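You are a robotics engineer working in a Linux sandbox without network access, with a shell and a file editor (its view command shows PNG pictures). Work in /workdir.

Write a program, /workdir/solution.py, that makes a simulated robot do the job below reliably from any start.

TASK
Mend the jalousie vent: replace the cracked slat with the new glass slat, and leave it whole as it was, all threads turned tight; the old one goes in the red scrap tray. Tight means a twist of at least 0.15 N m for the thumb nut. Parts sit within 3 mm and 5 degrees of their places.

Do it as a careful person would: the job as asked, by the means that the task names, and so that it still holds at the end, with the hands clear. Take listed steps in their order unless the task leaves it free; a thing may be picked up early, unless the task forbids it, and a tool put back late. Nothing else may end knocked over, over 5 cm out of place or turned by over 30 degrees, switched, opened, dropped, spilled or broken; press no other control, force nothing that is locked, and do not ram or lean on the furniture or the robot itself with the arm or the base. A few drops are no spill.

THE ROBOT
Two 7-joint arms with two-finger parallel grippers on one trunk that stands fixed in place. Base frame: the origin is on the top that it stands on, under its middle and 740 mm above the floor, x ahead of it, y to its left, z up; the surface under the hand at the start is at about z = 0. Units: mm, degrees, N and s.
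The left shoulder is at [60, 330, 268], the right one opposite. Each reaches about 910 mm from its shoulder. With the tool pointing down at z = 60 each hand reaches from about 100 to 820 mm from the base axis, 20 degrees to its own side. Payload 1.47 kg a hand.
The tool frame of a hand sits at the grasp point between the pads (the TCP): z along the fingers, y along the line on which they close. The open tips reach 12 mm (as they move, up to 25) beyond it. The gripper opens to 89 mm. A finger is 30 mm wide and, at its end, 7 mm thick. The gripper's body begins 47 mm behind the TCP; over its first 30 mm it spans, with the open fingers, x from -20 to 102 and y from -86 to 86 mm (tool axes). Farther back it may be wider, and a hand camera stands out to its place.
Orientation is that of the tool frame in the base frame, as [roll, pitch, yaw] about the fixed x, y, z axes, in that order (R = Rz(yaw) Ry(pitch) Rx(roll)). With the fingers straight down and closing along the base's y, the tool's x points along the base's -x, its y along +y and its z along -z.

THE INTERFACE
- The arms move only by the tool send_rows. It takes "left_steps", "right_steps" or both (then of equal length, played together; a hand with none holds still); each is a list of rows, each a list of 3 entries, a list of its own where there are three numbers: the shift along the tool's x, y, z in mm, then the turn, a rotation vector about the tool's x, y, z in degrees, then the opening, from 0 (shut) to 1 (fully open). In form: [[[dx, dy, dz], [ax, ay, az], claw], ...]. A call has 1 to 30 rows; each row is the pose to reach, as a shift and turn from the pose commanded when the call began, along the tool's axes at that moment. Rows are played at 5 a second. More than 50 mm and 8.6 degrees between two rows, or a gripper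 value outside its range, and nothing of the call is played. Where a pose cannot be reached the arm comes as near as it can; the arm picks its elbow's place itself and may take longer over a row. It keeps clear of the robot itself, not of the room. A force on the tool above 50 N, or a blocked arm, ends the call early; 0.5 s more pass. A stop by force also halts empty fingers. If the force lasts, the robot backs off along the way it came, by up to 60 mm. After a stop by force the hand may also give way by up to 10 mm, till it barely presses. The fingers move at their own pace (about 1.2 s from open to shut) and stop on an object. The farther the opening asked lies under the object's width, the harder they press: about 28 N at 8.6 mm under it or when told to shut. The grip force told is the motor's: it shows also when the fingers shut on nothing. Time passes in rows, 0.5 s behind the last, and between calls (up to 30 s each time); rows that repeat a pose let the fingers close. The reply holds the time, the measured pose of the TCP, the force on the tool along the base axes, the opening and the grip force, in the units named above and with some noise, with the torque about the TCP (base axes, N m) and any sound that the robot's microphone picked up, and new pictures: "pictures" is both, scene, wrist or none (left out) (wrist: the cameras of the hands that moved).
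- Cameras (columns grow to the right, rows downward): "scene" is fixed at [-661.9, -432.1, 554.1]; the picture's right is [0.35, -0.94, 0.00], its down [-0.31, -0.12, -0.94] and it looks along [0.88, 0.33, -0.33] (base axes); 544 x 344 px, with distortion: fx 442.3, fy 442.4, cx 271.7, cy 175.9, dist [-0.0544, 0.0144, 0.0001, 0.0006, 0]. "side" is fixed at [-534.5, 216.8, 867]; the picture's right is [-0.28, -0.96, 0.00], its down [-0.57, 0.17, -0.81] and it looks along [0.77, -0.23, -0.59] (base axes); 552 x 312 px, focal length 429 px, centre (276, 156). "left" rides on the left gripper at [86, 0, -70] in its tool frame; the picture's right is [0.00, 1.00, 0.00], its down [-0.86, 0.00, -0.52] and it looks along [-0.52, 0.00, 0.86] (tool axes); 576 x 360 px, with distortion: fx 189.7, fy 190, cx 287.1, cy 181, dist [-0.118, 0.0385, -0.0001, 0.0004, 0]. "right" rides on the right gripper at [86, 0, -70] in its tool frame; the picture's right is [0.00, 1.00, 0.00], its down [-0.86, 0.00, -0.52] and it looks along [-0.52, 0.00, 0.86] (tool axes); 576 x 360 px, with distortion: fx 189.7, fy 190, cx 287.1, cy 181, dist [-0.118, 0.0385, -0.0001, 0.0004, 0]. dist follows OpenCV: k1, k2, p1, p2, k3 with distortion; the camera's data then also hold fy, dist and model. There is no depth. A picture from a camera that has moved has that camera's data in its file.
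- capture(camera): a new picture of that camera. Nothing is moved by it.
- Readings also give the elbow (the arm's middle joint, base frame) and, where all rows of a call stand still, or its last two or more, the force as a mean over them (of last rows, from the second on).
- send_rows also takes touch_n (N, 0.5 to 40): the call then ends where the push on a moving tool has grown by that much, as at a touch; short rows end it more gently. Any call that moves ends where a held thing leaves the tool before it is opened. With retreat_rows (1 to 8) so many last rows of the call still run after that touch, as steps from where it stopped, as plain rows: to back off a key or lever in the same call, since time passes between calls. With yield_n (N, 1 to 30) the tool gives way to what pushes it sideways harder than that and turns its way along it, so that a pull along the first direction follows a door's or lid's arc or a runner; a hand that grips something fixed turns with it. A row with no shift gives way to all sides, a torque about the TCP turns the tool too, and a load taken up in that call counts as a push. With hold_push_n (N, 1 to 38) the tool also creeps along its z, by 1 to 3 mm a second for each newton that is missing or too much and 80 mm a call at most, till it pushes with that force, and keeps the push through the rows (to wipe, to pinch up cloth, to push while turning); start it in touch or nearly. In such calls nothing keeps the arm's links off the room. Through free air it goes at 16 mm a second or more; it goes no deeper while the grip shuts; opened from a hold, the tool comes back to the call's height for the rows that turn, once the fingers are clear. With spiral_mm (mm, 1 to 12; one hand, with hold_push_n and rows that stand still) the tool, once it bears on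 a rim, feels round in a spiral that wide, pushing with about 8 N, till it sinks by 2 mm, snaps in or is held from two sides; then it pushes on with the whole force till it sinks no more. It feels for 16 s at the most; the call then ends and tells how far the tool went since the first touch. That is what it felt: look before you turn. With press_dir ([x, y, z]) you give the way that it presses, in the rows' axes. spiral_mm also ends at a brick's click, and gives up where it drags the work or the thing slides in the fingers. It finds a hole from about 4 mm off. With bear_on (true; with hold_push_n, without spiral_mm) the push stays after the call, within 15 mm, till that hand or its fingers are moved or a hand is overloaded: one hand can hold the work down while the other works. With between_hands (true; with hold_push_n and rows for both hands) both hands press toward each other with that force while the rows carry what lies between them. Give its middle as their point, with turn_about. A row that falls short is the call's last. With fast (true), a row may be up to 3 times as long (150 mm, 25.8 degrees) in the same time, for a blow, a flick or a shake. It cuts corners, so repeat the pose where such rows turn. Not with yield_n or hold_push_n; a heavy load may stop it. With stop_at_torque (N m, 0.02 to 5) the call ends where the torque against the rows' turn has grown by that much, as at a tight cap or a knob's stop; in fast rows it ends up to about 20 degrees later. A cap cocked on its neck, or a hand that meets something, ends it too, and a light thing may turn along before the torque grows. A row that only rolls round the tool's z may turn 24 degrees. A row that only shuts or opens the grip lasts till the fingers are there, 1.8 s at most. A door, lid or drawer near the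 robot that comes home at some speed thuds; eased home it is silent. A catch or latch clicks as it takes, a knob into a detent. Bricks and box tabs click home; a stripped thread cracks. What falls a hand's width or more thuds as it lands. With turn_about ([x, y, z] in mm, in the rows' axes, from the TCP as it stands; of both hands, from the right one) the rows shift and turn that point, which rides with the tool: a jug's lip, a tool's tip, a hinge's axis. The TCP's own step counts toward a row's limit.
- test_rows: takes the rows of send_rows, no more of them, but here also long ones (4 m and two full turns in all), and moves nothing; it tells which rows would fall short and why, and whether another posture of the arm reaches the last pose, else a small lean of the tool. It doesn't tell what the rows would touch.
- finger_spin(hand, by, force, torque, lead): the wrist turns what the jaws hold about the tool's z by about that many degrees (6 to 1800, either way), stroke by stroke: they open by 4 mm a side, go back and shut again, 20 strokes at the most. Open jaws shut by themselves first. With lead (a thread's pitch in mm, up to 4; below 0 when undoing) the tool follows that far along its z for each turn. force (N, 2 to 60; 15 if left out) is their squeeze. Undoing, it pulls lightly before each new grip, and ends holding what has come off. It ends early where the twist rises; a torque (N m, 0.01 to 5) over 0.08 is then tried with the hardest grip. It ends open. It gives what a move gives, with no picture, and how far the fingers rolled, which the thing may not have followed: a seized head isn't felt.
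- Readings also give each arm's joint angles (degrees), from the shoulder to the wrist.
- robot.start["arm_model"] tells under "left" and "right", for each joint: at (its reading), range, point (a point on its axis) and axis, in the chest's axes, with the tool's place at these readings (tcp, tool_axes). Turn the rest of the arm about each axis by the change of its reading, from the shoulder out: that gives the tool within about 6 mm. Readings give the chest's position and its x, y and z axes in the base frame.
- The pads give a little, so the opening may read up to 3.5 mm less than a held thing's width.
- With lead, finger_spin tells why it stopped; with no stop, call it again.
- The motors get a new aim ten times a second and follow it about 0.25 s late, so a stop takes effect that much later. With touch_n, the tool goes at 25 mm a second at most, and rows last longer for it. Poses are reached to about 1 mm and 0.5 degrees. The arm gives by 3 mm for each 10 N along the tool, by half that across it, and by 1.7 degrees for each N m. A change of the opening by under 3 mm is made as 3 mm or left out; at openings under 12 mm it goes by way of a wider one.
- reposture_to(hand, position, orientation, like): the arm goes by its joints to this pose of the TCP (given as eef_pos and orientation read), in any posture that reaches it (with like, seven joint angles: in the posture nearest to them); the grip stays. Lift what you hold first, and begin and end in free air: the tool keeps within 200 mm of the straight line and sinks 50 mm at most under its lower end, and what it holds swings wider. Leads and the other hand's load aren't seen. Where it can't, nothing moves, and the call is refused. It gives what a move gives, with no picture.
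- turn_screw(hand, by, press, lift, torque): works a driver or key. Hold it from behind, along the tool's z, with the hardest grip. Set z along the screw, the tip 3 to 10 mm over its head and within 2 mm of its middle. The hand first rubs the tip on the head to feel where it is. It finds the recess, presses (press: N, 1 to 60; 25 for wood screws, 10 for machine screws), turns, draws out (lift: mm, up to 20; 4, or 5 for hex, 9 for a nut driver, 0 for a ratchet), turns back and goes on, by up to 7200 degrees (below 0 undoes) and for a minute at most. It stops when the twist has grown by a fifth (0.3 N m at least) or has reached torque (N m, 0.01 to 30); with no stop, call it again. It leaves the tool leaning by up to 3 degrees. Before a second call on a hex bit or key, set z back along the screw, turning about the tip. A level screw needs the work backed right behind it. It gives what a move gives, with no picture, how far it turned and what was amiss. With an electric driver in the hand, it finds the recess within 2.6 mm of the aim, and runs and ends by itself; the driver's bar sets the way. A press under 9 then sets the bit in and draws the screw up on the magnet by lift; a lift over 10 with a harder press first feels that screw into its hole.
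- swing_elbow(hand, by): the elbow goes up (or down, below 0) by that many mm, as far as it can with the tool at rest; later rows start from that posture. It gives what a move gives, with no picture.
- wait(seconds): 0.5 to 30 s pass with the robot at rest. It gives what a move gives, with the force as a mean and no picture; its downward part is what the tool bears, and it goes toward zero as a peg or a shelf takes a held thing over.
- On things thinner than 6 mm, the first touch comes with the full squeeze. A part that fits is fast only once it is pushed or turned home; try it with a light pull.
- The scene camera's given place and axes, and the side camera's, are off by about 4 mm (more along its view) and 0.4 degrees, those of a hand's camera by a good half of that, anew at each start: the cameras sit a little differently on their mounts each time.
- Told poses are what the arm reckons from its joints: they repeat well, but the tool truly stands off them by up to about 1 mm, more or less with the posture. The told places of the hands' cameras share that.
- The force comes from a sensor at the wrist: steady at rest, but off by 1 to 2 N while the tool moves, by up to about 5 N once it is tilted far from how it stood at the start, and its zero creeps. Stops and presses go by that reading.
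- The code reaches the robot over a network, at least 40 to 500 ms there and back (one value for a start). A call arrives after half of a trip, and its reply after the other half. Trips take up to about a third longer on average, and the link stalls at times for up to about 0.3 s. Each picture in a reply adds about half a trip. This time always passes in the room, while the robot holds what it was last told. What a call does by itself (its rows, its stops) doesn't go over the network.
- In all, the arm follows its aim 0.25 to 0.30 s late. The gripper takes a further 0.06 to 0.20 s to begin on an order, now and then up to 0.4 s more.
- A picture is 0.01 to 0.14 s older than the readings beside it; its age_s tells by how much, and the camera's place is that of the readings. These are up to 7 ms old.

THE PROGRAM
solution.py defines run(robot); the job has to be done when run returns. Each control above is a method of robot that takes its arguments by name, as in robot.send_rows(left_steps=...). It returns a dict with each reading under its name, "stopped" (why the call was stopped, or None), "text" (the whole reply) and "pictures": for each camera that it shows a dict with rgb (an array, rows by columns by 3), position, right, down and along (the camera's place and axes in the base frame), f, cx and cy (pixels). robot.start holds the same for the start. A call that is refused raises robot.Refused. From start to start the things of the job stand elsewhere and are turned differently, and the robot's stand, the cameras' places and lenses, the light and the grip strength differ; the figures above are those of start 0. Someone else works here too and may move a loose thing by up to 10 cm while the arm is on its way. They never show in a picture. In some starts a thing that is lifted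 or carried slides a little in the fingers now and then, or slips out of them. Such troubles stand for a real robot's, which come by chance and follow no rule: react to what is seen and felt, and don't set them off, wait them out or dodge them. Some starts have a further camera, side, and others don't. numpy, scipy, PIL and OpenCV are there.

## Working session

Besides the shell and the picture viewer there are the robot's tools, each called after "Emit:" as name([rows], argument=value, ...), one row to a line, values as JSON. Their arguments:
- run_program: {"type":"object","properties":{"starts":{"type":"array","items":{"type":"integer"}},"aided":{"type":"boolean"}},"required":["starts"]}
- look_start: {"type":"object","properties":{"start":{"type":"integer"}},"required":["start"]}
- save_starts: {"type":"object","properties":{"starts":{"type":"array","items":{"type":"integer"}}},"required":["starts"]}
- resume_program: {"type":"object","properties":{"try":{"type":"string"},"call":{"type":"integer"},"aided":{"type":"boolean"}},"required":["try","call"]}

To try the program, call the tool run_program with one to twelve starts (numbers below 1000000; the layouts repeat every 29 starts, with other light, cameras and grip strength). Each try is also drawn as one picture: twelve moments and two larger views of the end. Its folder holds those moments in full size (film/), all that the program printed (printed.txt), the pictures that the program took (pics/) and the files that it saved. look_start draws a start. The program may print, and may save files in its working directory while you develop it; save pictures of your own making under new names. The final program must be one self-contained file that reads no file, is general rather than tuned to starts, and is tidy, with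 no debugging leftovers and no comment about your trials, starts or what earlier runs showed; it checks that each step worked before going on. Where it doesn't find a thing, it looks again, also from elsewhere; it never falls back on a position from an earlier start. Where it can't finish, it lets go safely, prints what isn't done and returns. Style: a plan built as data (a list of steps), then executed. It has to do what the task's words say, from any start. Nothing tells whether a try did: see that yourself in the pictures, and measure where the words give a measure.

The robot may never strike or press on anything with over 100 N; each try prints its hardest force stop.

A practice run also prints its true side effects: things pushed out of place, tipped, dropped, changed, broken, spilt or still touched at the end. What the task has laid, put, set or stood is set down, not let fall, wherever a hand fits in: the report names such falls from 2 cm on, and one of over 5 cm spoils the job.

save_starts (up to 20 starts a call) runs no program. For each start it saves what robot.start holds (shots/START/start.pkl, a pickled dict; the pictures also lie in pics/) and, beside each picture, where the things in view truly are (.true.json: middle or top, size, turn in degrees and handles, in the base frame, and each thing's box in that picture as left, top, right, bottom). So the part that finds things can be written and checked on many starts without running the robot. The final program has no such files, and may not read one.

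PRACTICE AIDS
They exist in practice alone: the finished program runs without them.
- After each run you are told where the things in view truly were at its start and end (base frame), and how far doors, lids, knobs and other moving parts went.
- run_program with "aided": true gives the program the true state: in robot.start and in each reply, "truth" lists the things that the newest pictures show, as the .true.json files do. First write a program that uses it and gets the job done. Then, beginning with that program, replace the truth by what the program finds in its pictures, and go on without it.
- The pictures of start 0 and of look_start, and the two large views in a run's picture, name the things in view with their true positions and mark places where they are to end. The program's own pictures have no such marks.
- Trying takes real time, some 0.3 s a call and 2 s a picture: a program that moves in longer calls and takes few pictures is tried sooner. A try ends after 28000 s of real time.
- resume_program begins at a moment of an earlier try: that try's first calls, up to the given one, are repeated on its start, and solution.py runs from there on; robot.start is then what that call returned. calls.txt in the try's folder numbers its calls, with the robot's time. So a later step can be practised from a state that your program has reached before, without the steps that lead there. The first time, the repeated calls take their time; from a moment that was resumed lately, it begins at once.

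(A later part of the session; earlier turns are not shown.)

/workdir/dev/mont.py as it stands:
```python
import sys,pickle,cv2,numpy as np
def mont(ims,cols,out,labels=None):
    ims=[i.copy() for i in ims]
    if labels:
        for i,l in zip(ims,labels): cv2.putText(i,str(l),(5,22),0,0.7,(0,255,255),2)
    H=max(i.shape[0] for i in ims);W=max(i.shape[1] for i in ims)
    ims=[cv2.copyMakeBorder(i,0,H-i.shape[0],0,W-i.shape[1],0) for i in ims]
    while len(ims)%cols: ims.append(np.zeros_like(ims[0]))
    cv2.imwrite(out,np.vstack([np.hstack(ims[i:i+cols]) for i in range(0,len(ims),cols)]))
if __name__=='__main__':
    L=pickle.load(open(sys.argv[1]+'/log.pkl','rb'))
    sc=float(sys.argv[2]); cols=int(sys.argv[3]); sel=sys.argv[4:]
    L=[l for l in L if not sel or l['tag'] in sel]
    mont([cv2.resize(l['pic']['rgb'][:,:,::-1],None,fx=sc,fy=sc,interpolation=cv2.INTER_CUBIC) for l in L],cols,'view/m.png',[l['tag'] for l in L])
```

Emit:
run_program(starts=[0,29,58,87,116,145,174,18,14,21,8,11], aided=true)

```text
start 0: the program ran to its end; ended at 145 s after 71 calls; force stops 0; side effects: none; picture: runs/007_start0/film.png
truly, at the start (base frame, mm): jalousie frame middle [419.0, -4.0, 53.0], turned 24.0 degrees; glass slat middle [345.0, -37.0, 44.0], turned 24.0 degrees; glass slat middle [395.0, -14.0, 44.0], turned 24.0 degrees; glass slat middle [145.0, -6.0, 48.0], turned -5.0 degrees; glass slat middle [496.0, 31.0, 44.0], turned 24.0 degrees; keeper bar middle [419.0, -4.0, 87.0], turned 24.0 degrees; thumb nut middle [287.0, -64.0, 100.0], turned 24.0 degrees; thumb nut middle [551.0, 56.0, 100.0], turned 24.0 degrees; cracked slat middle [445.0, 9.0, 44.0], turned 24.0 degrees; red scrap tray top [708.0, -91.0, 4.0], turned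 5.0 degrees; leaflet middle [590.0, 310.0, 133.0], turned 1.0 degrees; scrap tray middle [708.0, -91.0, 18.0], turned 5.0 degrees; slat holder middle [145.0, -6.0, 17.0], turned -5.0 degrees
truly, at the end (base frame, mm): jalousie frame middle [419.0, -4.0, 53.0], turned 24.0 degrees; glass slat middle [345.0, -37.0, 44.0], turned 24.0 degrees; glass slat middle [395.0, -14.0, 44.0], turned 24.0 degrees; glass slat middle [145.0, -6.0, 48.0], turned -5.0 degrees; glass slat middle [496.0, 31.0, 44.0], turned 24.0 degrees; keeper bar middle [419.0, -4.0, 87.0], turned 24.0 degrees; thumb nut middle [287.0, -64.0, 100.0], turned 24.0 degrees; thumb nut middle [551.0, 56.0, 100.0], turned 24.0 degrees; cracked slat middle [445.0, 9.0, 44.0], turned 24.0 degrees; red scrap tray top [708.0, -91.0, 4.0], turned 5.0 degrees; slat holder middle [145.0, -6.0, 17.0], turned -5.0 degrees; leaflet middle [590.0, 310.0, 133.0], turned 1.0 degrees

start 29: the program ran to its end; ended at 135 s after 66 calls; force stops 0; side effects: none; picture: runs/007_start29/film.png
truly, at the start (base frame, mm): jalousie frame middle [419.0, -4.0, 53.0], turned 24.0 degrees; glass slat middle [345.0, -37.0, 44.0], turned 24.0 degrees; glass slat middle [395.0, -14.0, 44.0], turned 24.0 degrees; glass slat middle [145.0, -6.0, 48.0], turned -5.0 degrees; glass slat middle [496.0, 31.0, 44.0], turned 24.0 degrees; keeper bar middle [419.0, -4.0, 87.0], turned 24.0 degrees; thumb nut middle [287.0, -64.0, 100.0], turned 24.0 degrees; thumb nut middle [551.0, 56.0, 100.0], turned 24.0 degrees; cracked slat middle [445.0, 9.0, 44.0], turned 24.0 degrees; red scrap tray top [708.0, -91.0, 4.0], turned 5.0 degrees; leaflet middle [590.0, 310.0, 133.0], turned 1.0 degrees; slat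 holder middle [145.0, -6.0, 17.0], turned -5.0 degrees
truly, at the end (base frame, mm): jalousie frame middle [419.0, -4.0, 53.0], turned 24.0 degrees; glass slat middle [345.0, -37.0, 44.0], turned 24.0 degrees; glass slat middle [395.0, -14.0, 44.0], turned 24.0 degrees; glass slat middle [145.0, -6.0, 48.0], turned -5.0 degrees; glass slat middle [496.0, 31.0, 44.0], turned 24.0 degrees; keeper bar middle [419.0, -4.0, 87.0], turned 24.0 degrees; thumb nut middle [287.0, -64.0, 100.0], turned 24.0 degrees; thumb nut middle [551.0, 56.0, 100.0], turned 24.0 degrees; cracked slat middle [445.0, 9.0, 44.0], turned 24.0 degrees; red scrap tray top [708.0, -91.0, 4.0], turned 5.0 degrees; slat holder middle [145.0, -6.0, 17.0], turned -5.0 degrees; leaflet middle [590.0, 310.0, 133.0], turned 1.0 degrees

start 58: the program ran to its end; ended at 134 s after 66 calls; force stops 0; side effects: none; picture: runs/007_start58/film.png
truly, at the start (base frame, mm): jalousie frame middle [419.0, -4.0, 53.0], turned 24.0 degrees; glass slat middle [345.0, -37.0, 44.0], turned 24.0 degrees; glass slat middle [395.0, -14.0, 44.0], turned 24.0 degrees; glass slat middle [145.0, -6.0, 48.0], turned -5.0 degrees; glass slat middle [496.0, 31.0, 44.0], turned 24.0 degrees; keeper bar middle [419.0, -4.0, 87.0], turned 24.0 degrees; thumb nut middle [287.0, -64.0, 100.0], turned 24.0 degrees; thumb nut middle [551.0, 56.0, 100.0], turned 24.0 degrees; cracked slat middle [445.0, 9.0, 44.0], turned 24.0 degrees; red scrap tray top [708.0, -91.0, 4.0], turned 5.0 degrees; leaflet middle [590.0, 310.0, 133.0], turned 1.0 degrees; slat holder middle [145.0, -6.0, 17.0], turned -5.0 degrees
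truly, at the end (base frame, mm): jalousie frame middle [419.0, -4.0, 53.0], turned 24.0 degrees; glass slat middle [345.0, -37.0, 44.0], turned 24.0 degrees; glass slat middle [395.0, -14.0, 44.0], turned 24.0 degrees; glass slat middle [145.0, -6.0, 48.0], turned -5.0 degrees; glass slat middle [496.0, 31.0, 44.0], turned 24.0 degrees; keeper bar middle [419.0, -4.0, 87.0], turned 24.0 degrees; thumb nut middle [287.0, -64.0, 100.0], turned 24.0 degrees; thumb nut middle [551.0, 56.0, 100.0], turned 24.0 degrees; cracked slat middle [445.0, 9.0, 44.0], turned 24.0 degrees; red scrap tray top [708.0, -91.0, 4.0], turned 5.0 degrees; slat holder middle [145.0, -6.0, 17.0], turned -5.0 degrees; leaflet middle [590.0, 310.0, 133.0], turned 1.0 degrees

start 87: the program ran to its end; ended at 246 s after 122 calls; force stops 1, the hardest at 63 N; side effects: lv keeper is still touched; picture: runs/007_start87/film.png
truly, at the start (base frame, mm): jalousie frame middle [419.0, -4.0, 53.0], turned 24.0 degrees; glass slat middle [345.0, -37.0, 44.0], turned 24.0 degrees; glass slat middle [395.0, -14.0, 44.0], turned 24.0 degrees; glass slat middle [145.0, -6.0, 48.0], turned -5.0 degrees; glass slat middle [496.0, 31.0, 44.0], turned 24.0 degrees; keeper bar middle [419.0, -4.0, 87.0], turned 24.0 degrees; thumb nut middle [287.0, -64.0, 100.0], turned 24.0 degrees; thumb nut middle [551.0, 56.0, 100.0], turned 24.0 degrees; cracked slat middle [445.0, 9.0, 44.0], turned 24.0 degrees; red scrap tray top [708.0, -91.0, 4.0], turned 5.0 degrees; leaflet middle [590.0, 310.0, 133.0], turned 1.0 degrees; slat holder middle [145.0, -6.0, 17.0], turned -5.0 degrees
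truly, at the end (base frame, mm): jalousie frame middle [416.0, -5.0, 77.0], turned 24.0 degrees; glass slat middle [343.0, -38.0, 68.0], turned 24.0 degrees; glass slat middle [393.0, -16.0, 68.0], turned 24.0 degrees; glass slat middle [145.0, -6.0, 48.0], turned -5.0 degrees; glass slat middle [493.0, 30.0, 68.0], turned 24.0 degrees; keeper bar middle [416.0, -5.0, 119.0], turned 24.0 degrees; thumb nut middle [284.0, -65.0, 124.0], turned 25.0 degrees; thumb nut middle [370.0, -301.0, 8.0], turned 107.0 degrees; cracked slat middle [443.0, 7.0, 68.0], turned 24.0 degrees; red scrap tray top [708.0, -91.0, 4.0], turned 5.0 degrees; slat holder middle [145.0, -6.0, 17.0], turned -5.0 degrees; scrap tray middle [708.0, -91.0, 18.0], turned 5.0 degrees; leaflet middle [590.0, 310.0, 133.0], turned 1.0 degrees

start 116: the program ran to its end; ended at 257 s after 122 calls; force stops 0; side effects: none; picture: runs/007_start116/film.png
truly, at the start (base frame, mm): jalousie frame middle [419.0, -4.0, 53.0], turned 24.0 degrees; glass slat middle [345.0, -37.0, 44.0], turned 24.0 degrees; glass slat middle [395.0, -14.0, 44.0], turned 24.0 degrees; glass slat middle [145.0, -6.0, 48.0], turned -5.0 degrees; glass slat middle [496.0, 31.0, 44.0], turned 24.0 degrees; keeper bar middle [419.0, -4.0, 87.0], turned 24.0 degrees; thumb nut middle [287.0, -64.0, 100.0], turned 24.0 degrees; thumb nut middle [551.0, 56.0, 100.0], turned 24.0 degrees; cracked slat middle [445.0, 9.0, 44.0], turned 24.0 degrees; red scrap tray top [708.0, -91.0, 4.0], turned 5.0 degrees; leaflet middle [590.0, 310.0, 133.0], turned 1.0 degrees; slat holder middle [145.0, -6.0, 17.0], turned -5.0 degrees
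truly, at the end (base frame, mm): jalousie frame middle [425.0, 6.0, 53.0], turned 40.0 degrees; glass slat middle [363.0, -47.0, 44.0], turned 40.0 degrees; glass slat middle [405.0, -11.0, 44.0], turned 40.0 degrees; glass slat middle [145.0, -6.0, 48.0], turned -5.0 degrees; glass slat middle [490.0, 60.0, 44.0], turned 40.0 degrees; keeper bar middle [425.0, 6.0, 87.0], turned 40.0 degrees; thumb nut middle [314.0, -87.0, 100.0], turned 40.0 degrees; thumb nut middle [536.0, 99.0, 101.0], turned -49.0 degrees; cracked slat middle [447.0, 24.0, 44.0], turned 40.0 degrees; red scrap tray top [708.0, -91.0, 4.0], turned 5.0 degrees; scrap tray middle [708.0, -91.0, 18.0], turned 5.0 degrees; leaflet middle [590.0, 310.0, 133.0], turned 1.0 degrees; slat holder middle [145.0, -6.0, 17.0], turned -5.0 degrees

start 145: the program ran to its end; ended at 337 s after 157 calls; force stops 2, the hardest at 64 N; side effects: none; picture: runs/007_start145/film.png
truly, at the start (base frame, mm): jalousie frame middle [419.0, -4.0, 53.0], turned 24.0 degrees; glass slat middle [345.0, -37.0, 44.0], turned 24.0 degrees; glass slat middle [395.0, -14.0, 44.0], turned 24.0 degrees; glass slat middle [145.0, -6.0, 48.0], turned -5.0 degrees; glass slat middle [496.0, 31.0, 44.0], turned 24.0 degrees; keeper bar middle [419.0, -4.0, 87.0], turned 24.0 degrees; thumb nut middle [287.0, -64.0, 100.0], turned 24.0 degrees; thumb nut middle [551.0, 56.0, 100.0], turned 24.0 degrees; cracked slat middle [445.0, 9.0, 44.0], turned 24.0 degrees; red scrap tray top [708.0, -91.0, 4.0], turned 5.0 degrees; leaflet middle [590.0, 310.0, 133.0], turned 1.0 degrees; slat holder middle [145.0, -6.0, 17.0], turned -5.0 degrees
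truly, at the end (base frame, mm): jalousie frame middle [525.0, -122.0, 71.0], turned 25.0 degrees; glass slat middle [453.0, -155.0, 54.0], turned 24.0 degrees; glass slat middle [503.0, -132.0, 60.0], turned 24.0 degrees; glass slat middle [145.0, -6.0, 48.0], turned -5.0 degrees; glass slat middle [602.0, -86.0, 71.0], turned 24.0 degrees; keeper bar middle [521.0, -122.0, 104.0], turned 25.0 degrees; thumb nut middle [389.0, -183.0, 103.0], turned 25.0 degrees; thumb nut middle [372.0, -299.0, 8.0], turned 108.0 degrees; cracked slat middle [552.0, -109.0, 65.0], turned 24.0 degrees; red scrap tray top [710.0, -89.0, 4.0], turned 5.0 degrees; scrap tray middle [710.0, -89.0, 18.0], turned 5.0 degrees; leaflet middle [590.0, 310.0, 133.0], turned 1.0 degrees; slat holder middle [145.0, -6.0, 17.0], turned -5.0 degrees

start 174: the program ran to its end; ended at 305 s after 145 calls; force stops 2, the hardest at 74 N; side effects: none; picture: runs/007_start174/film.png
truly, at the start (base frame, mm): jalousie frame middle [419.0, -3.0, 53.0], turned 24.0 degrees; glass slat middle [345.0, -37.0, 44.0], turned 24.0 degrees; glass slat middle [395.0, -14.0, 44.0], turned 24.0 degrees; glass slat middle [145.0, -6.0, 48.0], turned -5.0 degrees; glass slat middle [496.0, 31.0, 44.0], turned 24.0 degrees; keeper bar middle [419.0, -3.0, 87.0], turned 24.0 degrees; thumb nut middle [287.0, -64.0, 100.0], turned 24.0 degrees; thumb nut middle [551.0, 57.0, 100.0], turned 24.0 degrees; cracked slat middle [445.0, 9.0, 44.0], turned 24.0 degrees; red scrap tray top [708.0, -91.0, 4.0], turned 5.0 degrees; leaflet middle [590.0, 310.0, 133.0], turned 1.0 degrees; slat holder middle [145.0, -6.0, 17.0], turned -5.0 degrees
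truly, at the end (base frame, mm): jalousie frame middle [419.0, -4.0, 53.0], turned 24.0 degrees; glass slat middle [345.0, -37.0, 44.0], turned 24.0 degrees; glass slat middle [395.0, -14.0, 44.0], turned 24.0 degrees; glass slat middle [145.0, -6.0, 48.0], turned -5.0 degrees; glass slat middle [496.0, 31.0, 44.0], turned 24.0 degrees; keeper bar middle [518.0, -122.0, 25.0], turned 25.0 degrees; thumb nut middle [301.0, -199.0, 8.0], turned 110.0 degrees; thumb nut middle [371.0, -300.0, 8.0], turned 110.0 degrees; cracked slat middle [558.0, -208.0, 38.0], turned 24.0 degrees; red scrap tray top [709.0, -91.0, 4.0], turned 5.0 degrees; scrap tray middle [709.0, -91.0, 18.0], turned 5.0 degrees; leaflet middle [590.0, 310.0, 133.0], turned 1.0 degrees; slat holder middle [145.0, -6.0, 17.0], turned -5.0 degrees

start 18: the program ran to its end; ended at 47 s after 30 calls; force stops 0; side effects: none; picture: runs/007_start18/film.png
truly, at the start (base frame, mm): jalousie frame middle [374.0, -17.0, 53.0], turned 5.0 degrees; glass slat middle [293.0, -23.0, 44.0], turned 5.0 degrees; glass slat middle [348.0, -19.0, 44.0], turned 5.0 degrees; glass slat middle [135.0, 11.0, 48.0], turned -23.0 degrees; glass slat middle [458.0, -10.0, 44.0], turned 5.0 degrees; keeper bar middle [374.0, -17.0, 87.0], turned 5.0 degrees; thumb nut middle [229.0, -28.0, 100.0], turned 5.0 degrees; cracked slat middle [403.0, -15.0, 44.0], turned 5.0 degrees; red scrap tray top [784.0, 128.0, 4.0], turned -9.0 degrees; leaflet middle [431.0, 112.0, 128.0], turned -165.0 degrees; slat holder middle [135.0, 11.0, 17.0], turned -23.0 degrees; scrap tray middle [784.0, 128.0, 18.0], turned -9.0 degrees
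truly, at the end (base frame, mm): jalousie frame middle [374.0, -17.0, 53.0], turned 5.0 degrees; glass slat middle [293.0, -23.0, 44.0], turned 5.0 degrees; glass slat middle [348.0, -19.0, 44.0], turned 5.0 degrees; glass slat middle [135.0, 11.0, 48.0], turned -23.0 degrees; glass slat middle [458.0, -10.0, 44.0], turned 5.0 degrees; keeper bar middle [374.0, -17.0, 87.0], turned 5.0 degrees; thumb nut middle [229.0, -28.0, 100.0], turned 5.0 degrees; thumb nut middle [518.0, -6.0, 100.0], turned 4.0 degrees; cracked slat middle [403.0, -15.0, 44.0], turned 5.0 degrees; red scrap tray top [784.0, 128.0, 4.0], turned -9.0 degrees; leaflet middle [431.0, 112.0, 128.0], turned -165.0 degrees

start 14: the program ran to its end; ended at 47 s after 30 calls; force stops 0; side effects: none; picture: runs/007_start14/film.png
truly, at the start (base frame, mm): jalousie frame middle [453.0, -86.0, 53.0], turned -34.0 degrees; glass slat middle [386.0, -41.0, 44.0], turned -34.0 degrees; glass slat middle [431.0, -71.0, 44.0], turned -34.0 degrees; glass slat middle [57.0, 159.0, 48.0], turned 28.0 degrees; glass slat middle [522.0, -133.0, 44.0], turned -34.0 degrees; keeper bar middle [453.0, -86.0, 87.0], turned -34.0 degrees; thumb nut middle [332.0, -5.0, 100.0], turned -34.0 degrees; thumb nut middle [573.0, -166.0, 100.0], turned -34.0 degrees; cracked slat middle [477.0, -102.0, 44.0], turned -34.0 degrees; red scrap tray top [784.0, 64.0, 4.0], turned 12.0 degrees; leaflet middle [402.0, 298.0, 133.0], turned -15.0 degrees; scrap tray middle [784.0, 64.0, 18.0], turned 12.0 degrees
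truly, at the end (base frame, mm): jalousie frame middle [453.0, -86.0, 53.0], turned -34.0 degrees; glass slat middle [386.0, -41.0, 44.0], turned -34.0 degrees; glass slat middle [431.0, -71.0, 44.0], turned -34.0 degrees; glass slat middle [57.0, 159.0, 48.0], turned 28.0 degrees; glass slat middle [522.0, -133.0, 44.0], turned -34.0 degrees; keeper bar middle [453.0, -86.0, 87.0], turned -34.0 degrees; thumb nut middle [332.0, -5.0, 100.0], turned -34.0 degrees; thumb nut middle [573.0, -166.0, 100.0], turned -34.0 degrees; cracked slat middle [477.0, -102.0, 44.0], turned -34.0 degrees; red scrap tray top [784.0, 64.0, 4.0], turned 12.0 degrees; leaflet middle [402.0, 298.0, 133.0], turned -15.0 degrees

start 21: the program ran to its end; ended at 54 s after 30 calls; force stops 0; side effects: none; picture: runs/007_start21/film.png
truly, at the start (base frame, mm): jalousie frame middle [642.0, -34.0, 53.0], turned 66.0 degrees; glass slat middle [610.0, -108.0, 44.0], turned 66.0 degrees; glass slat middle [632.0, -58.0, 44.0], turned 66.0 degrees; glass slat middle [195.0, -77.0, 48.0], turned -24.0 degrees; glass slat middle [676.0, 43.0, 44.0], turned 66.0 degrees; keeper bar middle [642.0, -34.0, 87.0], turned 66.0 degrees; thumb nut middle [584.0, -167.0, 100.0], turned 66.0 degrees; thumb nut middle [701.0, 98.0, 100.0], turned 66.0 degrees; cracked slat middle [654.0, -8.0, 44.0], turned 66.0 degrees; red scrap tray top [873.0, 4.0, 4.0], turned 3.0 degrees; slat holder middle [195.0, -77.0, 17.0], turned -24.0 degrees; leaflet middle [629.0, 326.0, 133.0], turned -5.0 degrees
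truly, at the end (base frame, mm): jalousie frame middle [642.0, -34.0, 53.0], turned 66.0 degrees; glass slat middle [610.0, -108.0, 44.0], turned 66.0 degrees; glass slat middle [632.0, -58.0, 44.0], turned 66.0 degrees; glass slat middle [195.0, -77.0, 48.0], turned -24.0 degrees; glass slat middle [676.0, 43.0, 44.0], turned 66.0 degrees; keeper bar middle [642.0, -34.0, 87.0], turned 66.0 degrees; thumb nut middle [584.0, -167.0, 100.0], turned 66.0 degrees; thumb nut middle [701.0, 98.0, 100.0], turned 66.0 degrees; cracked slat middle [654.0, -8.0, 44.0], turned 66.0 degrees; red scrap tray top [873.0, 4.0, 4.0], turned 3.0 degrees; leaflet middle [629.0, 326.0, 133.0], turned -5.0 degrees

start 8: the program ran to its end; ended at 48 s after 30 calls; force stops 0; side effects: none; picture: runs/007_start8/film.png
truly, at the start (base frame, mm): jalousie frame middle [209.0, -184.0, 53.0], turned -70.0 degrees; glass slat middle [181.0, -108.0, 44.0], turned -70.0 degrees; glass slat middle [200.0, -160.0, 44.0], turned -70.0 degrees; glass slat middle [115.0, 123.0, 48.0], turned -32.0 degrees; glass slat middle [238.0, -263.0, 44.0], turned -70.0 degrees; keeper bar middle [209.0, -184.0, 87.0], turned -70.0 degrees; thumb nut middle [159.0, -48.0, 100.0], turned -70.0 degrees; thumb nut middle [259.0, -320.0, 100.0], turned -70.0 degrees; cracked slat middle [219.0, -211.0, 44.0], turned -70.0 degrees; red scrap tray top [470.0, -468.0, 4.0], turned -59.0 degrees; leaflet middle [521.0, -44.0, 133.0], turned -30.0 degrees; scrap tray middle [470.0, -468.0, 18.0], turned -59.0 degrees; slat holder middle [115.0, 123.0, 17.0], turned -32.0 degrees
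truly, at the end (base frame, mm): jalousie frame middle [209.0, -184.0, 53.0], turned -70.0 degrees; glass slat middle [181.0, -108.0, 44.0], turned -70.0 degrees; glass slat middle [200.0, -160.0, 44.0], turned -70.0 degrees; glass slat middle [115.0, 123.0, 48.0], turned -32.0 degrees; glass slat middle [238.0, -263.0, 44.0], turned -70.0 degrees; keeper bar middle [209.0, -184.0, 87.0], turned -70.0 degrees; thumb nut middle [159.0, -48.0, 100.0], turned -70.0 degrees; thumb nut middle [259.0, -320.0, 100.0], turned -70.0 degrees; cracked slat middle [219.0, -211.0, 44.0], turned -70.0 degrees; red scrap tray top [470.0, -468.0, 4.0], turned -59.0 degrees; scrap tray middle [470.0, -468.0, 18.0], turned -59.0 degrees

start 11: the program ran to its end; ended at 45 s after 30 calls; force stops 1, the hardest at 105 N; side effects: none; picture: runs/007_start11/film.png
truly, at the start (base frame, mm): jalousie frame middle [302.0, 193.0, 53.0], turned -31.0 degrees; glass slat middle [233.0, 235.0, 44.0], turned -31.0 degrees; glass slat middle [280.0, 206.0, 44.0], turned -31.0 degrees; glass slat middle [326.0, 430.0, 48.0], turned -121.0 degrees; glass slat middle [374.0, 149.0, 44.0], turned -31.0 degrees; keeper bar middle [302.0, 193.0, 87.0], turned -31.0 degrees; thumb nut middle [178.0, 269.0, 100.0], turned -31.0 degrees; thumb nut middle [426.0, 117.0, 100.0], turned -31.0 degrees; cracked slat middle [327.0, 178.0, 44.0], turned -31.0 degrees; red scrap tray top [464.0, -277.0, 4.0], turned -125.0 degrees; slat holder middle [326.0, 430.0, 17.0], turned -121.0 degrees; leaflet middle [646.0, 151.0, 133.0], turned -102.0 degrees; scrap tray middle [464.0, -277.0, 18.0], turned -125.0 degrees
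truly, at the end (base frame, mm): jalousie frame middle [302.0, 193.0, 53.0], turned -31.0 degrees; glass slat middle [233.0, 235.0, 44.0], turned -31.0 degrees; glass slat middle [280.0, 206.0, 44.0], turned -31.0 degrees; glass slat middle [326.0, 430.0, 48.0], turned -121.0 degrees; glass slat middle [374.0, 149.0, 44.0], turned -31.0 degrees; keeper bar middle [302.0, 193.0, 87.0], turned -31.0 degrees; thumb nut middle [178.0, 269.0, 100.0], turned -31.0 degrees; thumb nut middle [426.0, 117.0, 100.0], turned -31.0 degrees; cracked slat middle [327.0, 178.0, 44.0], turned -31.0 degrees; red scrap tray top [464.0, -277.0, 4.0], turned -125.0 degrees; slat holder middle [326.0, 430.0, 17.0], turned -121.0 degrees; scrap tray middle [464.0, -277.0, 18.0], turned -125.0 degrees
```

```bash
cd /workdir; cut -c1-230 runs/007_start11/log.txt; echo; cut -c1-200 runs/007_start21/log.txt | head -24
```

```text
up t1/1 [392.7, 392.7, 380.2] e [0.1 0.2 0.2] [ 0.  -0.1  0. ] F [-0.1, 0.0, -0.3] M [-0.01, -0.02, -0.01] g 88.8 0.0 J7 153.0  
up t2/2 [462.2, 16.6, 380.4] e [-0.3  0.6  0.4] [ 0.1  0.  -0. ] F [0.0, -0.2, -0.2] M [0.02, 0.02, -0.02] g 88.8 0.1 J7 -137.9  
park t6/5 [470.3, 330.2, 430.4] e [0.3 0.2 0.4] [ 0.  -0.2  0. ] F [0.0, 0.2, -0.3] M [-0.03, -0.01, 0.0] g 88.8 0.0 J7 -0.1  
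   dq [  54.   22.  -30.  -22.  -15.    4. -153.] dt 3.7 got-like [-1.   0.   0.9 -0.   0.2 -0.1 -0.1]
w t7/7 [470.2, 330.2, 430.4] e [0.2 0.2 0.4] [ 0.  -0.2  0.1] F [-0.1, 0.1, -0.2] M [-0.02, -0.02, 0.0] g 88.8 0.1 J7 0.0  
row t8/7 [469.9, 330.2, 434.7] e [-0.1  0.2 -0.3] [ 0.  -0.1  0.1] F [0.1, 0.1, -0.5] M [-0.01, 0.01, 0.0] g 88.8 0.0 J7 0.0  
park t12/11 [469.9, -329.9, 429.4] e [-0.1  0.1 -0.6] [ 0.1 -0.1  0.2] F [0.4, -0.1, -0.1] M [0.01, 0.07, -0.01] g 88.8 0.1 J7 -0.3  
   dq [-32. -22. -11.  18.   2.   5. 138.] dt 3.7 got-like [-0.2 -0.1  0.1  0.2  0.2 -0.2 -0.3]
w t13/12 [470.1, -330.0, 430.1] e [0.1 0.  0.1] [0.1 0.  0.2] F [0.3, -0.3, -0.1] M [0.03, 0.06, -0.01] g 88.8 0.0 J7 -0.2  
row t14/13 [470.0, -329.9, 434.6] e [ 0.   0.1 -0.4] [ 0.2 -0.1  0.2] F [0.3, 0.1, -0.4] M [-0.02, 0.05, -0.01] g 88.8 0.0 J7 -0.2  
s1 t17/17 [480.1, 199.4, 430.5] e [ 0.1 -0.6  0.5] [-0.   0.2  0.1] F [0.5, 0.1, -0.2] M [-0.01, 0.07, 0.02] g 88.8 0.0 J7 114.7  
   dq [ 31.  12.  -3. -12. -18.   9. 114.] dt 3.5 got-like [-12.4   0.4  13.   -0.5  -0.4   0.5   0.4]
s2 t22/21 [479.7, 199.8, 430.1] e [-0.3 -0.2  0.1] [-0.1 -0.1  0.1] F [-0.3, 0.0, -0.1] M [0.01, -0.06, 0.02] g 88.8 0.0 J7 -81.2  
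   dq [  12.  -12.  -31.   15.   35.  -16. -195.] dt 4.7 got-like [-5.8  0.2  5.1  0.2  1.   0.1 -0.7]
s3 t24/24 [500.1, 149.9, 400.2] e [ 0.1 -0.1  0.2] [ 0.2 -0.1  0.2] F [0.4, 0.1, -0.4] M [-0.02, 0.0, -0.03] g 88.8 0.1 J7 -7.0  
   dq [-25. -18.  35.  31.  -4. -45.  74.] dt 2.4 got-like [ 0.3  0.1 -0.1 -0.  -0.5 -0.1  0.5]
same t27/26 [500.1, 149.7, 399.8] e [ 0.1 -0.3 -0.2] [-0.1 -0.1  0. ] F [0.2, -0.3, -0.2] M [0.04, 0.0, 0.01] g 88.8 0.1 J7 26.0  
   dq [ 71.  -6. -56.  -2. -48.   7.  35.] dt 2.5 got-like [-3.5  1.2  2.2  0.4  2.6 -1.4 -1.7]
out t29/28 [450.1, 520.7, 380.2] e [0.1 0.7 0.2] [-0.   0.1 -0. ] F [0.3, -0.1, -0.1] M [0.02, 0.03, 0.0] g 88.8 0.1 J7 -1.0  
   dq [-93.  25.  35. -26.  33.  38. -27.] dt 2.6 got-like [ 0.4  0.2 -0.4 -0.2 -0.1  0.1 -0. ]
s1 t33/31 [480.0, -200.0, 429.7] e [ 0.   0.  -0.3] [-0.1 -0.1  0. ] F [0.3, 0.2, -1.2] M [-0.09, 0.05, -0.02] g 88.8 0.0 J7 115.0  
   dq [ 30.  12.  -2. -12. -18.   9. 115.] dt 3.2 got-like [-20.2   0.   21.    0.2  -0.8   0.1   0.7]
s2 t38/35 [480.2, -200.0, 430.0] e [0.2 0.  0. ] [ 0.2  0.2 -0. ] F [0.4, -0.5, 0.7] M [0.01, 0.06, 0.01] g 88.8 0.1 J7 -86.4  
   dq [ -33.  -12.    7.   14.   43.  -13. -202.] dt 4.9 got-like [ 2.   0.3 -1.8 -0.1 -0.2  0.1  0.3]
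s3 t40/38 [499.9, -150.1, 400.5] e [-0.1 -0.1  0.5] [-0.   0.1 -0.1] F [0.3, 0.1, 1.1] M [-0.06, 0.13, 0.0] g 88.8 0.1 J7 14.8  
   dq [ 69. -18. -44.  32. -42. -47. 102.] dt 2.9 got-like [-1.8  0.3  1.5 -0.1  1.4  0.  -0.9]
same t43/41 [500.2, -150.0, 399.5] e [ 0.2  0.  -0.5] [ 0.2 -0.  -0.1] F [0.6, 0.1, 1.2] M [-0.06, 0.17, 0.0] g 88.8 0.0 J7 -19.5  
   dq [-70.  -6.  56.  -1.  48.   4. -35.] dt 2.3 got-like [ 1.4  0.5 -0.9  0.3 -1.  -0.7  0.8]
out t44/42 [480.4, -450.5, 391.1] e [30.4 69.5 11.1] [-4.2 -2.4  9. ] F [1.5, 5.4, 1.8] M [-0.6, 0.17, 0.02] g 88.1 1.5 J7 1.0 stopped (right hand): the force on the tool passed its limit at 105 N (the readings are fr ['stops so f
   dq [ -3.  25. -36. -26. -30.  39.  19.] dt 1.7 got-like [ 4.7 -2.2  6.3  1.3 -2.  -2.7  2. ]

up t1/1 [355.6, 164.0, 379.6] e [-0.3  0.2 -0.4] [0. 0. 0.] F [-0.4, -0.1, -0.1] M [0.0, -0.06, 0.0] g 89.0 0.0 J7 -139.0  
up t2/2 [424.1, -246.9, 380.5] e [-0.9  0.1  0.5] [ 0.1 -0.1  0. ] F [0.0, 0.0, -0.4] M [-0.01, 0.01, 0.0] g 89.0 0.2 J7 -134.9  
park t6/6 [469.8, 330.4, 429.7] e [-0.2  0.4 -0.3] [-0.1 -0.   0.1] F [-0.2, -0.3, 0.1] M [0.03, -0.05, 0.01] g 89.0 0.1 J7 0.4  
   dq [-61.  19.  23. -22.  11.   5. 139.] dt 3.7 got-like [ 2.8  0.  -2.5 -0.1 -0.4  0.   0.4]
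w t7/7 [469.7, 330.1, 429.6] e [-0.3  0.1 -0.4] [-0.1  0.  -0.1] F [-0.3, -0.3, 0.0] M [0.03, -0.06, 0.01] g 89.0 0.0 J7 0.3  
row t8/8 [469.7, 330.1, 435.1] e [-0.3  0.1  0.1] [-0.1  0.  -0.1] F [-0.2, -0.2, 0.3] M [0.0, -0.01, 0.0] g 89.0 0.1 J7 0.3  
park t13/12 [470.0, -330.3, 430.0] e [ 0.  -0.3  0. ] [0.2 0.  0.1] F [0.0, -0.1, 0.0] M [0.0, -0.01, 0.01] g 89.0 0.0 J7 0.0  
   dq [-93.  33.  51. -15.  32.  -4. 135.] dt 4.3 got-like [ 1.2 -0.  -1.1 -0.   0.   0.  -0. ]
w t14/13 [470.0, -330.1, 430.0] e [ 0.  -0.1  0. ] [0.2 0.  0.2] F [-0.1, 0.0, 0.1] M [-0.01, -0.01, 0.0] g 89.0 0.0 J7 -0.1  
row t15/14 [469.9, -329.6, 434.7] e [-0.1  0.4 -0.3] [0.2 0.  0.2] F [0.1, 0.1, 0.1] M [0.0, 0.01, 0.01] g 89.0 0.0 J7 -0.1  
s1 t20/20 [479.6, 199.5, 429.9] e [-0.4 -0.5 -0.1] [ 0.2  0.1 -0.2] F [0.0, -0.4, 0.4] M [0.02, 0.02, 0.02] g 89.0 0.0 J7 114.8  
   dq [ 27.  12.   0. -12. -18.   8. 114.] dt 5.0 got-like [-17.4   0.2  18.3  -0.2  -0.8   0.4   0.5]
s2 t26/25 [479.8, 200.5, 429.7] e [-0.2  0.5 -0.3] [-0.2 -0.   0.2] F [0.0, -0.3, -0.4] M [0.02, -0.01, -0.02] g 89.0 0.1 J7 -80.7  
   dq [  17.  -12.  -37.   15.   35.  -16. -195.] dt 5.6 got-like [-1.9  0.   1.6  0.2  0.5 -0.1 -0.2]
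s3 t29/28 [500.2, 150.0, 399.8] e [ 0.2  0.  -0.2] [-0.1  0.  -0.3] F [-0.6, -0.5, -0.2] M [0.04, -0.09, 0.05] g 89.0 0.1 J7 -7.9  
   dq [-29. -18.  39.  31.  -3. -45.  73.] dt 3.0 got-like [ 0.1  0.2 -0.2 -0.   0.1 -0.  -0.4]
same t32/31 [500.4, 149.8, 399.9] e [ 0.4 -0.2 -0.1] [ 0.  -0.   0.1] F [0.3, -0.1, -0.3] M [-0.02, 0.01, -0.01] g 89.0 0.0 J7 26.0  
   dq [ 72.  -6. -56.  -2. -49.   7.  36.] dt 2.9 got-like [-3.3  1.4  2.2  0.2  2.6 -1.3 -1.7]
out t35/34 [449.7, 519.7, 380.2] e [-0.3 -0.3  0.2] [ 0.  -0.1  0.1] F [-0.3, -0.3, 0.3] M [0.04, -0.03, 0.02] g 89.0 0.1 J7 -0.9  
   dq [-93.  24.  35. -26.  33.  38. -27.] dt 2.9 got-like [-0.1 -0.1  0.2  0.1  0.  -0.1  0.1]
s1 t38/37 [480.2, -199.6, 429.6] e [ 0.2  0.4 -0.4] [-0.   0.1 -0. ] F [0.1, -0.2, -0.1] M [0.02, 0.02, 0.0] g 89.0 0.1 J7 115.0  
   dq [ 29.  12.  -1. -12. -18.   9. 114.] dt 3.8 got-like [-18.8   0.3  19.6  -0.2  -0.7   0.4   0.7]
s2 t44/42 [480.5, -199.9, 430.0] e [0.5 0.1 0. ] [ 0.   0.2 -0.1] F [-0.1, 0.2, 0.2] M [-0.04, -0.03, -0.01] g 89.0 0.1 J7 -86.2  
   dq [ -35.  -12.    9.   14.   43.  -13. -202.] dt 5.6 got-like [ 2.6  0.4 -2.2 -0.1 -0.5 -0.1  0.5]
```

```bash
cd /workdir && for s in 0 116; do echo "--- $s"; cut -c1-250 runs/007_start$s/log.txt | head -22; done
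```

```text
--- 0
at t19/18 [283.2, -63.2, 172.2] e [-3.8  0.8 52.2] [   0.    -0.3 -105.9] F [0.5, 0.0, 0.1] M [0.01, 0.07, 0.0] g 50.0 0.0 J7 -175.6  ['right hand out of reach, approached as far as the arm can: row 1 (row 1: joint 2, 7 at its end (1 is at the should
st t24/23 [282.9, -62.2, 173.0] e [-4.1  1.8 52.3] [ -0.2   0.7 122.3] F [0.2, 0.0, 0.2] M [0.0, 0.03, 0.01] g 19.9 0.0 J7 -175.5  ['right hand out of reach, approached as far as the arm can: row 7 (row 7: joint 2, 7 at its end (1 is at the shoulder)
st t85/75 [283.1, -63.1, 177.9] e [-3.9  0.9 51.3] [-1.000e-01  4.000e-01  1.222e+02] F [0.2, -1.0, -1.0] M [0.15, 0.03, 0.0] g 19.9 0.0 J7 -175.6  
pull t87/76 [282.6, -63.5, 193.6] e [-4.4  0.5 52. ] [ -0.4   0.7 122.1] F [0.3, -0.2, -0.1] M [0.02, 0.04, 0.0] g 19.9 0.0 J7 -175.2  
== (0, 0) over t88/78 [281.5, -62.7, 195.8] e [-1.6  0.4  3.9] [-0.4 -0.   2.8] F [0.2, -0.3, -0.1] M [0.04, 0.04, 0.0] g 19.9 0.1 J7 -175.3  ['right hand out of reach, approached as far as the arm can: row 1 (row 1: joint 2, 7 at its end (1 is at th
touch t90/80 [279.4, -62.1, 187.5] e [-3.7  1.   8.6] [-0.5 -0.2  2.3] F [0.1, -0.2, -0.1] M [0.03, 0.02, 0.0] g 19.9 0.0 J7 -175.2  ['right hand out of reach, approached as far as the arm can: row 7 (row 7: joint 2, 7 at its end (1 is at the shoulde
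spiral t103/91 [278.3, -62.4, 182.9] e [0. 0. 0.] [0. 0. 0.] F [0.3, -0.2, 0.1] M [0.03, 0.04, 0.0] g 19.9 0.1 J7 -175.4  ['right hand out of reach, approached as far as the arm can: row 2 (row 2: joint 2, 7 at its end (1 is at the shoulder); short b
   at [-4.8  0.7  5. ]
   T [('jalousi', [419.0, -4.0, 53.0], 24.0, 0), ('thumb n', [287.0, -64.0, 100.0], 24.0, 0), ('thumb n', [551.0, 56.0, 100.0], 24.0, 0)]
up t105/93 [279.1, -62.1, 195.4] e [ 0.8  0.3 -1.5] [-0.   0.1 -0. ] F [0.4, -0.2, -0.6] M [0.03, 0.07, 0.0] g 19.9 0.0 J7 -175.3  
== (0.5, 0) over t106/94 [284.8, -62.8, 191.2] e [ 1.2  0.3 -0.7] [0.  0.  0.2] F [0.1, -0.2, 0.0] M [0.04, 0.02, 0.0] g 19.9 0.0 J7 -175.1  
touch t109/97 [285.2, -63.5, 177.9] e [ 1.6 -0.4 -1. ] [-0.   0.1  0.3] F [0.2, 0.0, 0.0] M [0.01, 0.02, 0.01] g 19.9 0.1 J7 -175.6  
   at [ 2.1 -0.4  0. ]
   T [('jalousi', [419.0, -4.0, 53.0], 24.0, 0), ('thumb n', [287.0, -64.0, 100.0], 24.0, 0), ('thumb n', [551.0, 56.0, 100.0], 24.0, 0)]
up t110/98 [286.4, -63.8, 190.7] e [ 1.2 -0.3 -1.2] [-0.1 -0.   0.2] F [0.2, -0.1, -0.2] M [0.02, 0.03, 0.0] g 19.9 0.2 J7 -175.5  
== (0, 0.5) over t112/100 [284.5, -62.9, 190.8] e [ 1.4 -0.3 -1.1] [0.  0.  0.2] F [0.3, -0.1, -0.1] M [0.01, 0.06, 0.0] g 19.9 0.1 J7 -175.6  
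touch t115/102 [283.9, -62.6, 177.5] e [ 0.8  0.  -1.4] [0.  0.  0.3] F [0.2, -0.1, 0.0] M [0.03, 0.03, 0.01] g 19.9 0.0 J7 -175.5  
   at [ 0.8  0.5 -0.4]
   T [('jalousi', [419.0, -4.0, 53.0], 24.0, 0), ('thumb n', [287.0, -64.0, 100.0], 24.0, 0), ('thumb n', [551.0, 56.0, 100.0], 24.0, 0)]
up t116/104 [284.9, -62.9, 190.3] e [ 1.  -0.3 -1.2] [0.  0.  0.2] F [0.3, -0.2, -0.3] M [0.04, 0.06, 0.0] g 19.9 0.2 J7 -175.5  
== (-1, 0) over t118/105 [283.4, -63.5, 191.4] e [ 1.3 -0.4 -0.5] [0.  0.  0.2] F [0.3, -0.2, -0.2] M [0.03, 0.04, 0.0] g 19.9 0.1 J7 -175.6  
touch t120/108 [283.1, -63.4, 177.0] e [ 1.  -0.3 -1.9] [-0.   0.1  0.2] F [0.3, -0.2, -0.1] M [0.03, 0.05, 0.0] g 19.9 0.2 J7 -175.7  
--- 116
at t19/18 [283.3, -63.2, 172.4] e [-3.7  0.8 52.4] [-1.00e-01 -4.00e-01 -1.06e+02] F [-0.3, -0.2, 0.5] M [0.01, -0.04, 0.01] g 50.0 0.0 J7 -175.5  ['right hand out of reach, approached as far as the arm can: row 1 (row 1: joint 2, 7 at its end (1 is 
st t24/22 [282.1, -62.3, 172.3] e [-4.9  1.7 51.6] [ -0.4   0.2 122.2] F [-0.1, -0.2, 0.5] M [0.02, 0.02, 0.0] g 20.0 0.0 J7 -175.3  ['right hand out of reach, approached as far as the arm can: row 7 (row 7: joint 2, 7 at its end (1 is at the shoulde
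st t84/73 [282.3, -63.4, 178.1] e [-4.7  0.6 51.5] [ -0.    0.3 122.2] F [-0.2, -0.1, 0.1] M [0.01, -0.01, 0.01] g 20.0 0.0 J7 -175.5  
pull t86/74 [282.7, -63.1, 193.2] e [-4.3  0.9 51.6] [ -0.4   0.5 122. ] F [-0.1, -0.3, 0.5] M [0.04, 0.01, -0.02] g 20.0 0.1 J7 -175.1  
set t94/83 [392.2, 23.2, 101.9] e [0. 0. 0.] [0. 0. 0.] F [-0.7, -1.1, 3.4] M [0.04, 0.02, 0.01] g 20.4 0.1 J7 -63.0 stopped in row 2 (right hand): the held thing left the tool; the commanded pose is now the 
at t103/95 [551.6, 57.0, 119.5] e [ 0.6  1.  -0.5] [ 0.  0. -0.] F [0.0, 0.0, 0.7] M [-0.01, 0.02, 0.0] g 50.4 0.2 J7 34.7  
st t109/106 [551.7, 56.4, 119.6] e [ 0.7  0.4 -1.1] [ 0.  -0.   0.1] F [0.3, -0.1, -0.2] M [-0.02, 0.0, 0.0] g 20.0 0.1 J7 -95.5  
st t166/159 [551.6, 56.2, 125.4] e [ 0.6  0.2 -1.2] [0.1 0.2 0.2] F [-0.5, -0.4, 0.7] M [0.03, -0.06, 0.0] g 20.0 0.1 J7 -95.6  
pull t168/160 [551.4, 56.2, 141.0] e [ 0.4  0.2 -0.6] [ 0.1  0.1 -0. ] F [-0.1, 0.0, 0.6] M [-0.01, 0.01, 0.0] g 20.0 0.0 J7 -95.7  
set t178/169 [370.4, -300.1, 25.3] e [0. 0. 0.] [0. 0. 0.] F [0.1, -0.1, 1.3] M [-0.01, 0.06, 0.0] g 20.0 0.1 J7 25.2 stopped in row 5 (right hand): the force on the tool changed by as much as was asked; the  
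bar t186/177 [474.1, 21.6, 116.7] e [0. 0. 0.] [0. 0. 0.] F [-0.1, -0.7, 1.9] M [0.01, -0.03, -0.01] g 39.6 0.1 J7 54.4 stopped in row 1 (right hand): the force on the tool changed by as much as was asked; the  
grip t188/182 [473.8, 21.2, 117.4] e [-0.3 -0.4  0.7] [ 0.1  0.  -0. ] F [-0.9, 1.3, 3.2] M [0.04, 0.05, -0.01] g 9.9 0.8 J7 54.3  
lift t190/186 [474.0, 21.0, 153.9] e [ 0.2 -0.2  0.5] [0. 0. 0.] F [0.0, 0.1, 0.7] M [-0.02, 0.02, 0.0] g 9.7 0.1 J7 53.1  
== (0, 0, 0) over t192/188 [474.0, 20.3, 149.0] e [ 0.2 -0.9 -0.4] [-0.1 -0.   0. ] F [-0.2, -0.1, 0.8] M [0.0, -0.02, 0.0] g 9.7 0.1 J7 53.2  
touch t195/191 [474.0, 20.7, 127.0] e [ 0.2 -0.5 -0.4] [-0.1 -0.   0. ] F [0.0, 0.0, 0.6] M [-0.01, 0.01, 0.0] g 9.7 0.1 J7 53.9  
   at [-0.  -0.5  9.6]
   T [('jalousi', [425.0, 6.0, 53.0], 40.0, 0), ('keeper ', [425.0, 6.0, 87.0], 40.0, 0)]
up t197/193 [473.9, 20.0, 151.5] e [-0.1 -0.7  0.1] [-0.1 -0.   0. ] F [-0.3, 0.0, 0.6] M [-0.01, -0.03, -0.01] g 9.7 0.1 J7 53.0  
== (1, 0, 0) over t199/195 [475.1, 21.2, 149.4] e [ 0.4 -0.4  0. ] [-0.1 -0.   0. ] F [-0.1, 0.0, 0.9] M [-0.02, 0.01, -0.01] g 9.7 0.0 J7 53.0  
touch t202/198 [475.0, 20.9, 127.6] e [ 0.3 -0.7  0.2] [-0.1 -0.   0. ] F [0.6, -0.3, 0.8] M [0.02, 0.1, 0.0] g 9.7 0.0 J7 53.9  
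   at [ 1.  -0.8 10.2]
   T [('jalousi', [425.0, 6.0, 53.0], 40.0, 0), ('keeper ', [425.0, 6.0, 87.0], 40.0, 0)]
```

```bash
cd /workdir && python3 - <<'E'
import pickle,cv2,sys,numpy as np
sys.path.insert(0,'dev')
from mont import mont
L=pickle.load(open('runs/007_start11/log.pkl','rb'))
mont([l['pic']['rgb'][:,:,::-1] for l in L],3,'view/m.png',[l['tag']+' '+l['cam'] for l in L])
E
grep -a "^out t44" runs/007_start11/log.txt; ls runs/007_start11 runs/007_start11/film
```

```text
out t44/42 [480.4, -450.5, 391.1] e [30.4 69.5 11.1] [-4.2 -2.4  9. ] F [1.5, 5.4, 1.8] M [-0.6, 0.17, 0.02] g 88.1 1.5 J7 1.0 stopped (right hand): the force on the tool passed its limit at 105 N (the readings are fr ['stops so far: 1, the hardest at 105 N']
runs/007_start11:
calls.txt
film
film.png
log.pkl
log.txt
pics
printed.txt
solution.py
trace.pkl

runs/007_start11/film:
00_0s.png
01_6s.png
02_6s.png
03_12s.png
04_14s.png
05_22s.png
06_22s.png
07_29s.png
08_38s.png
09_43s.png
10_43s.png
11_45s.png
```

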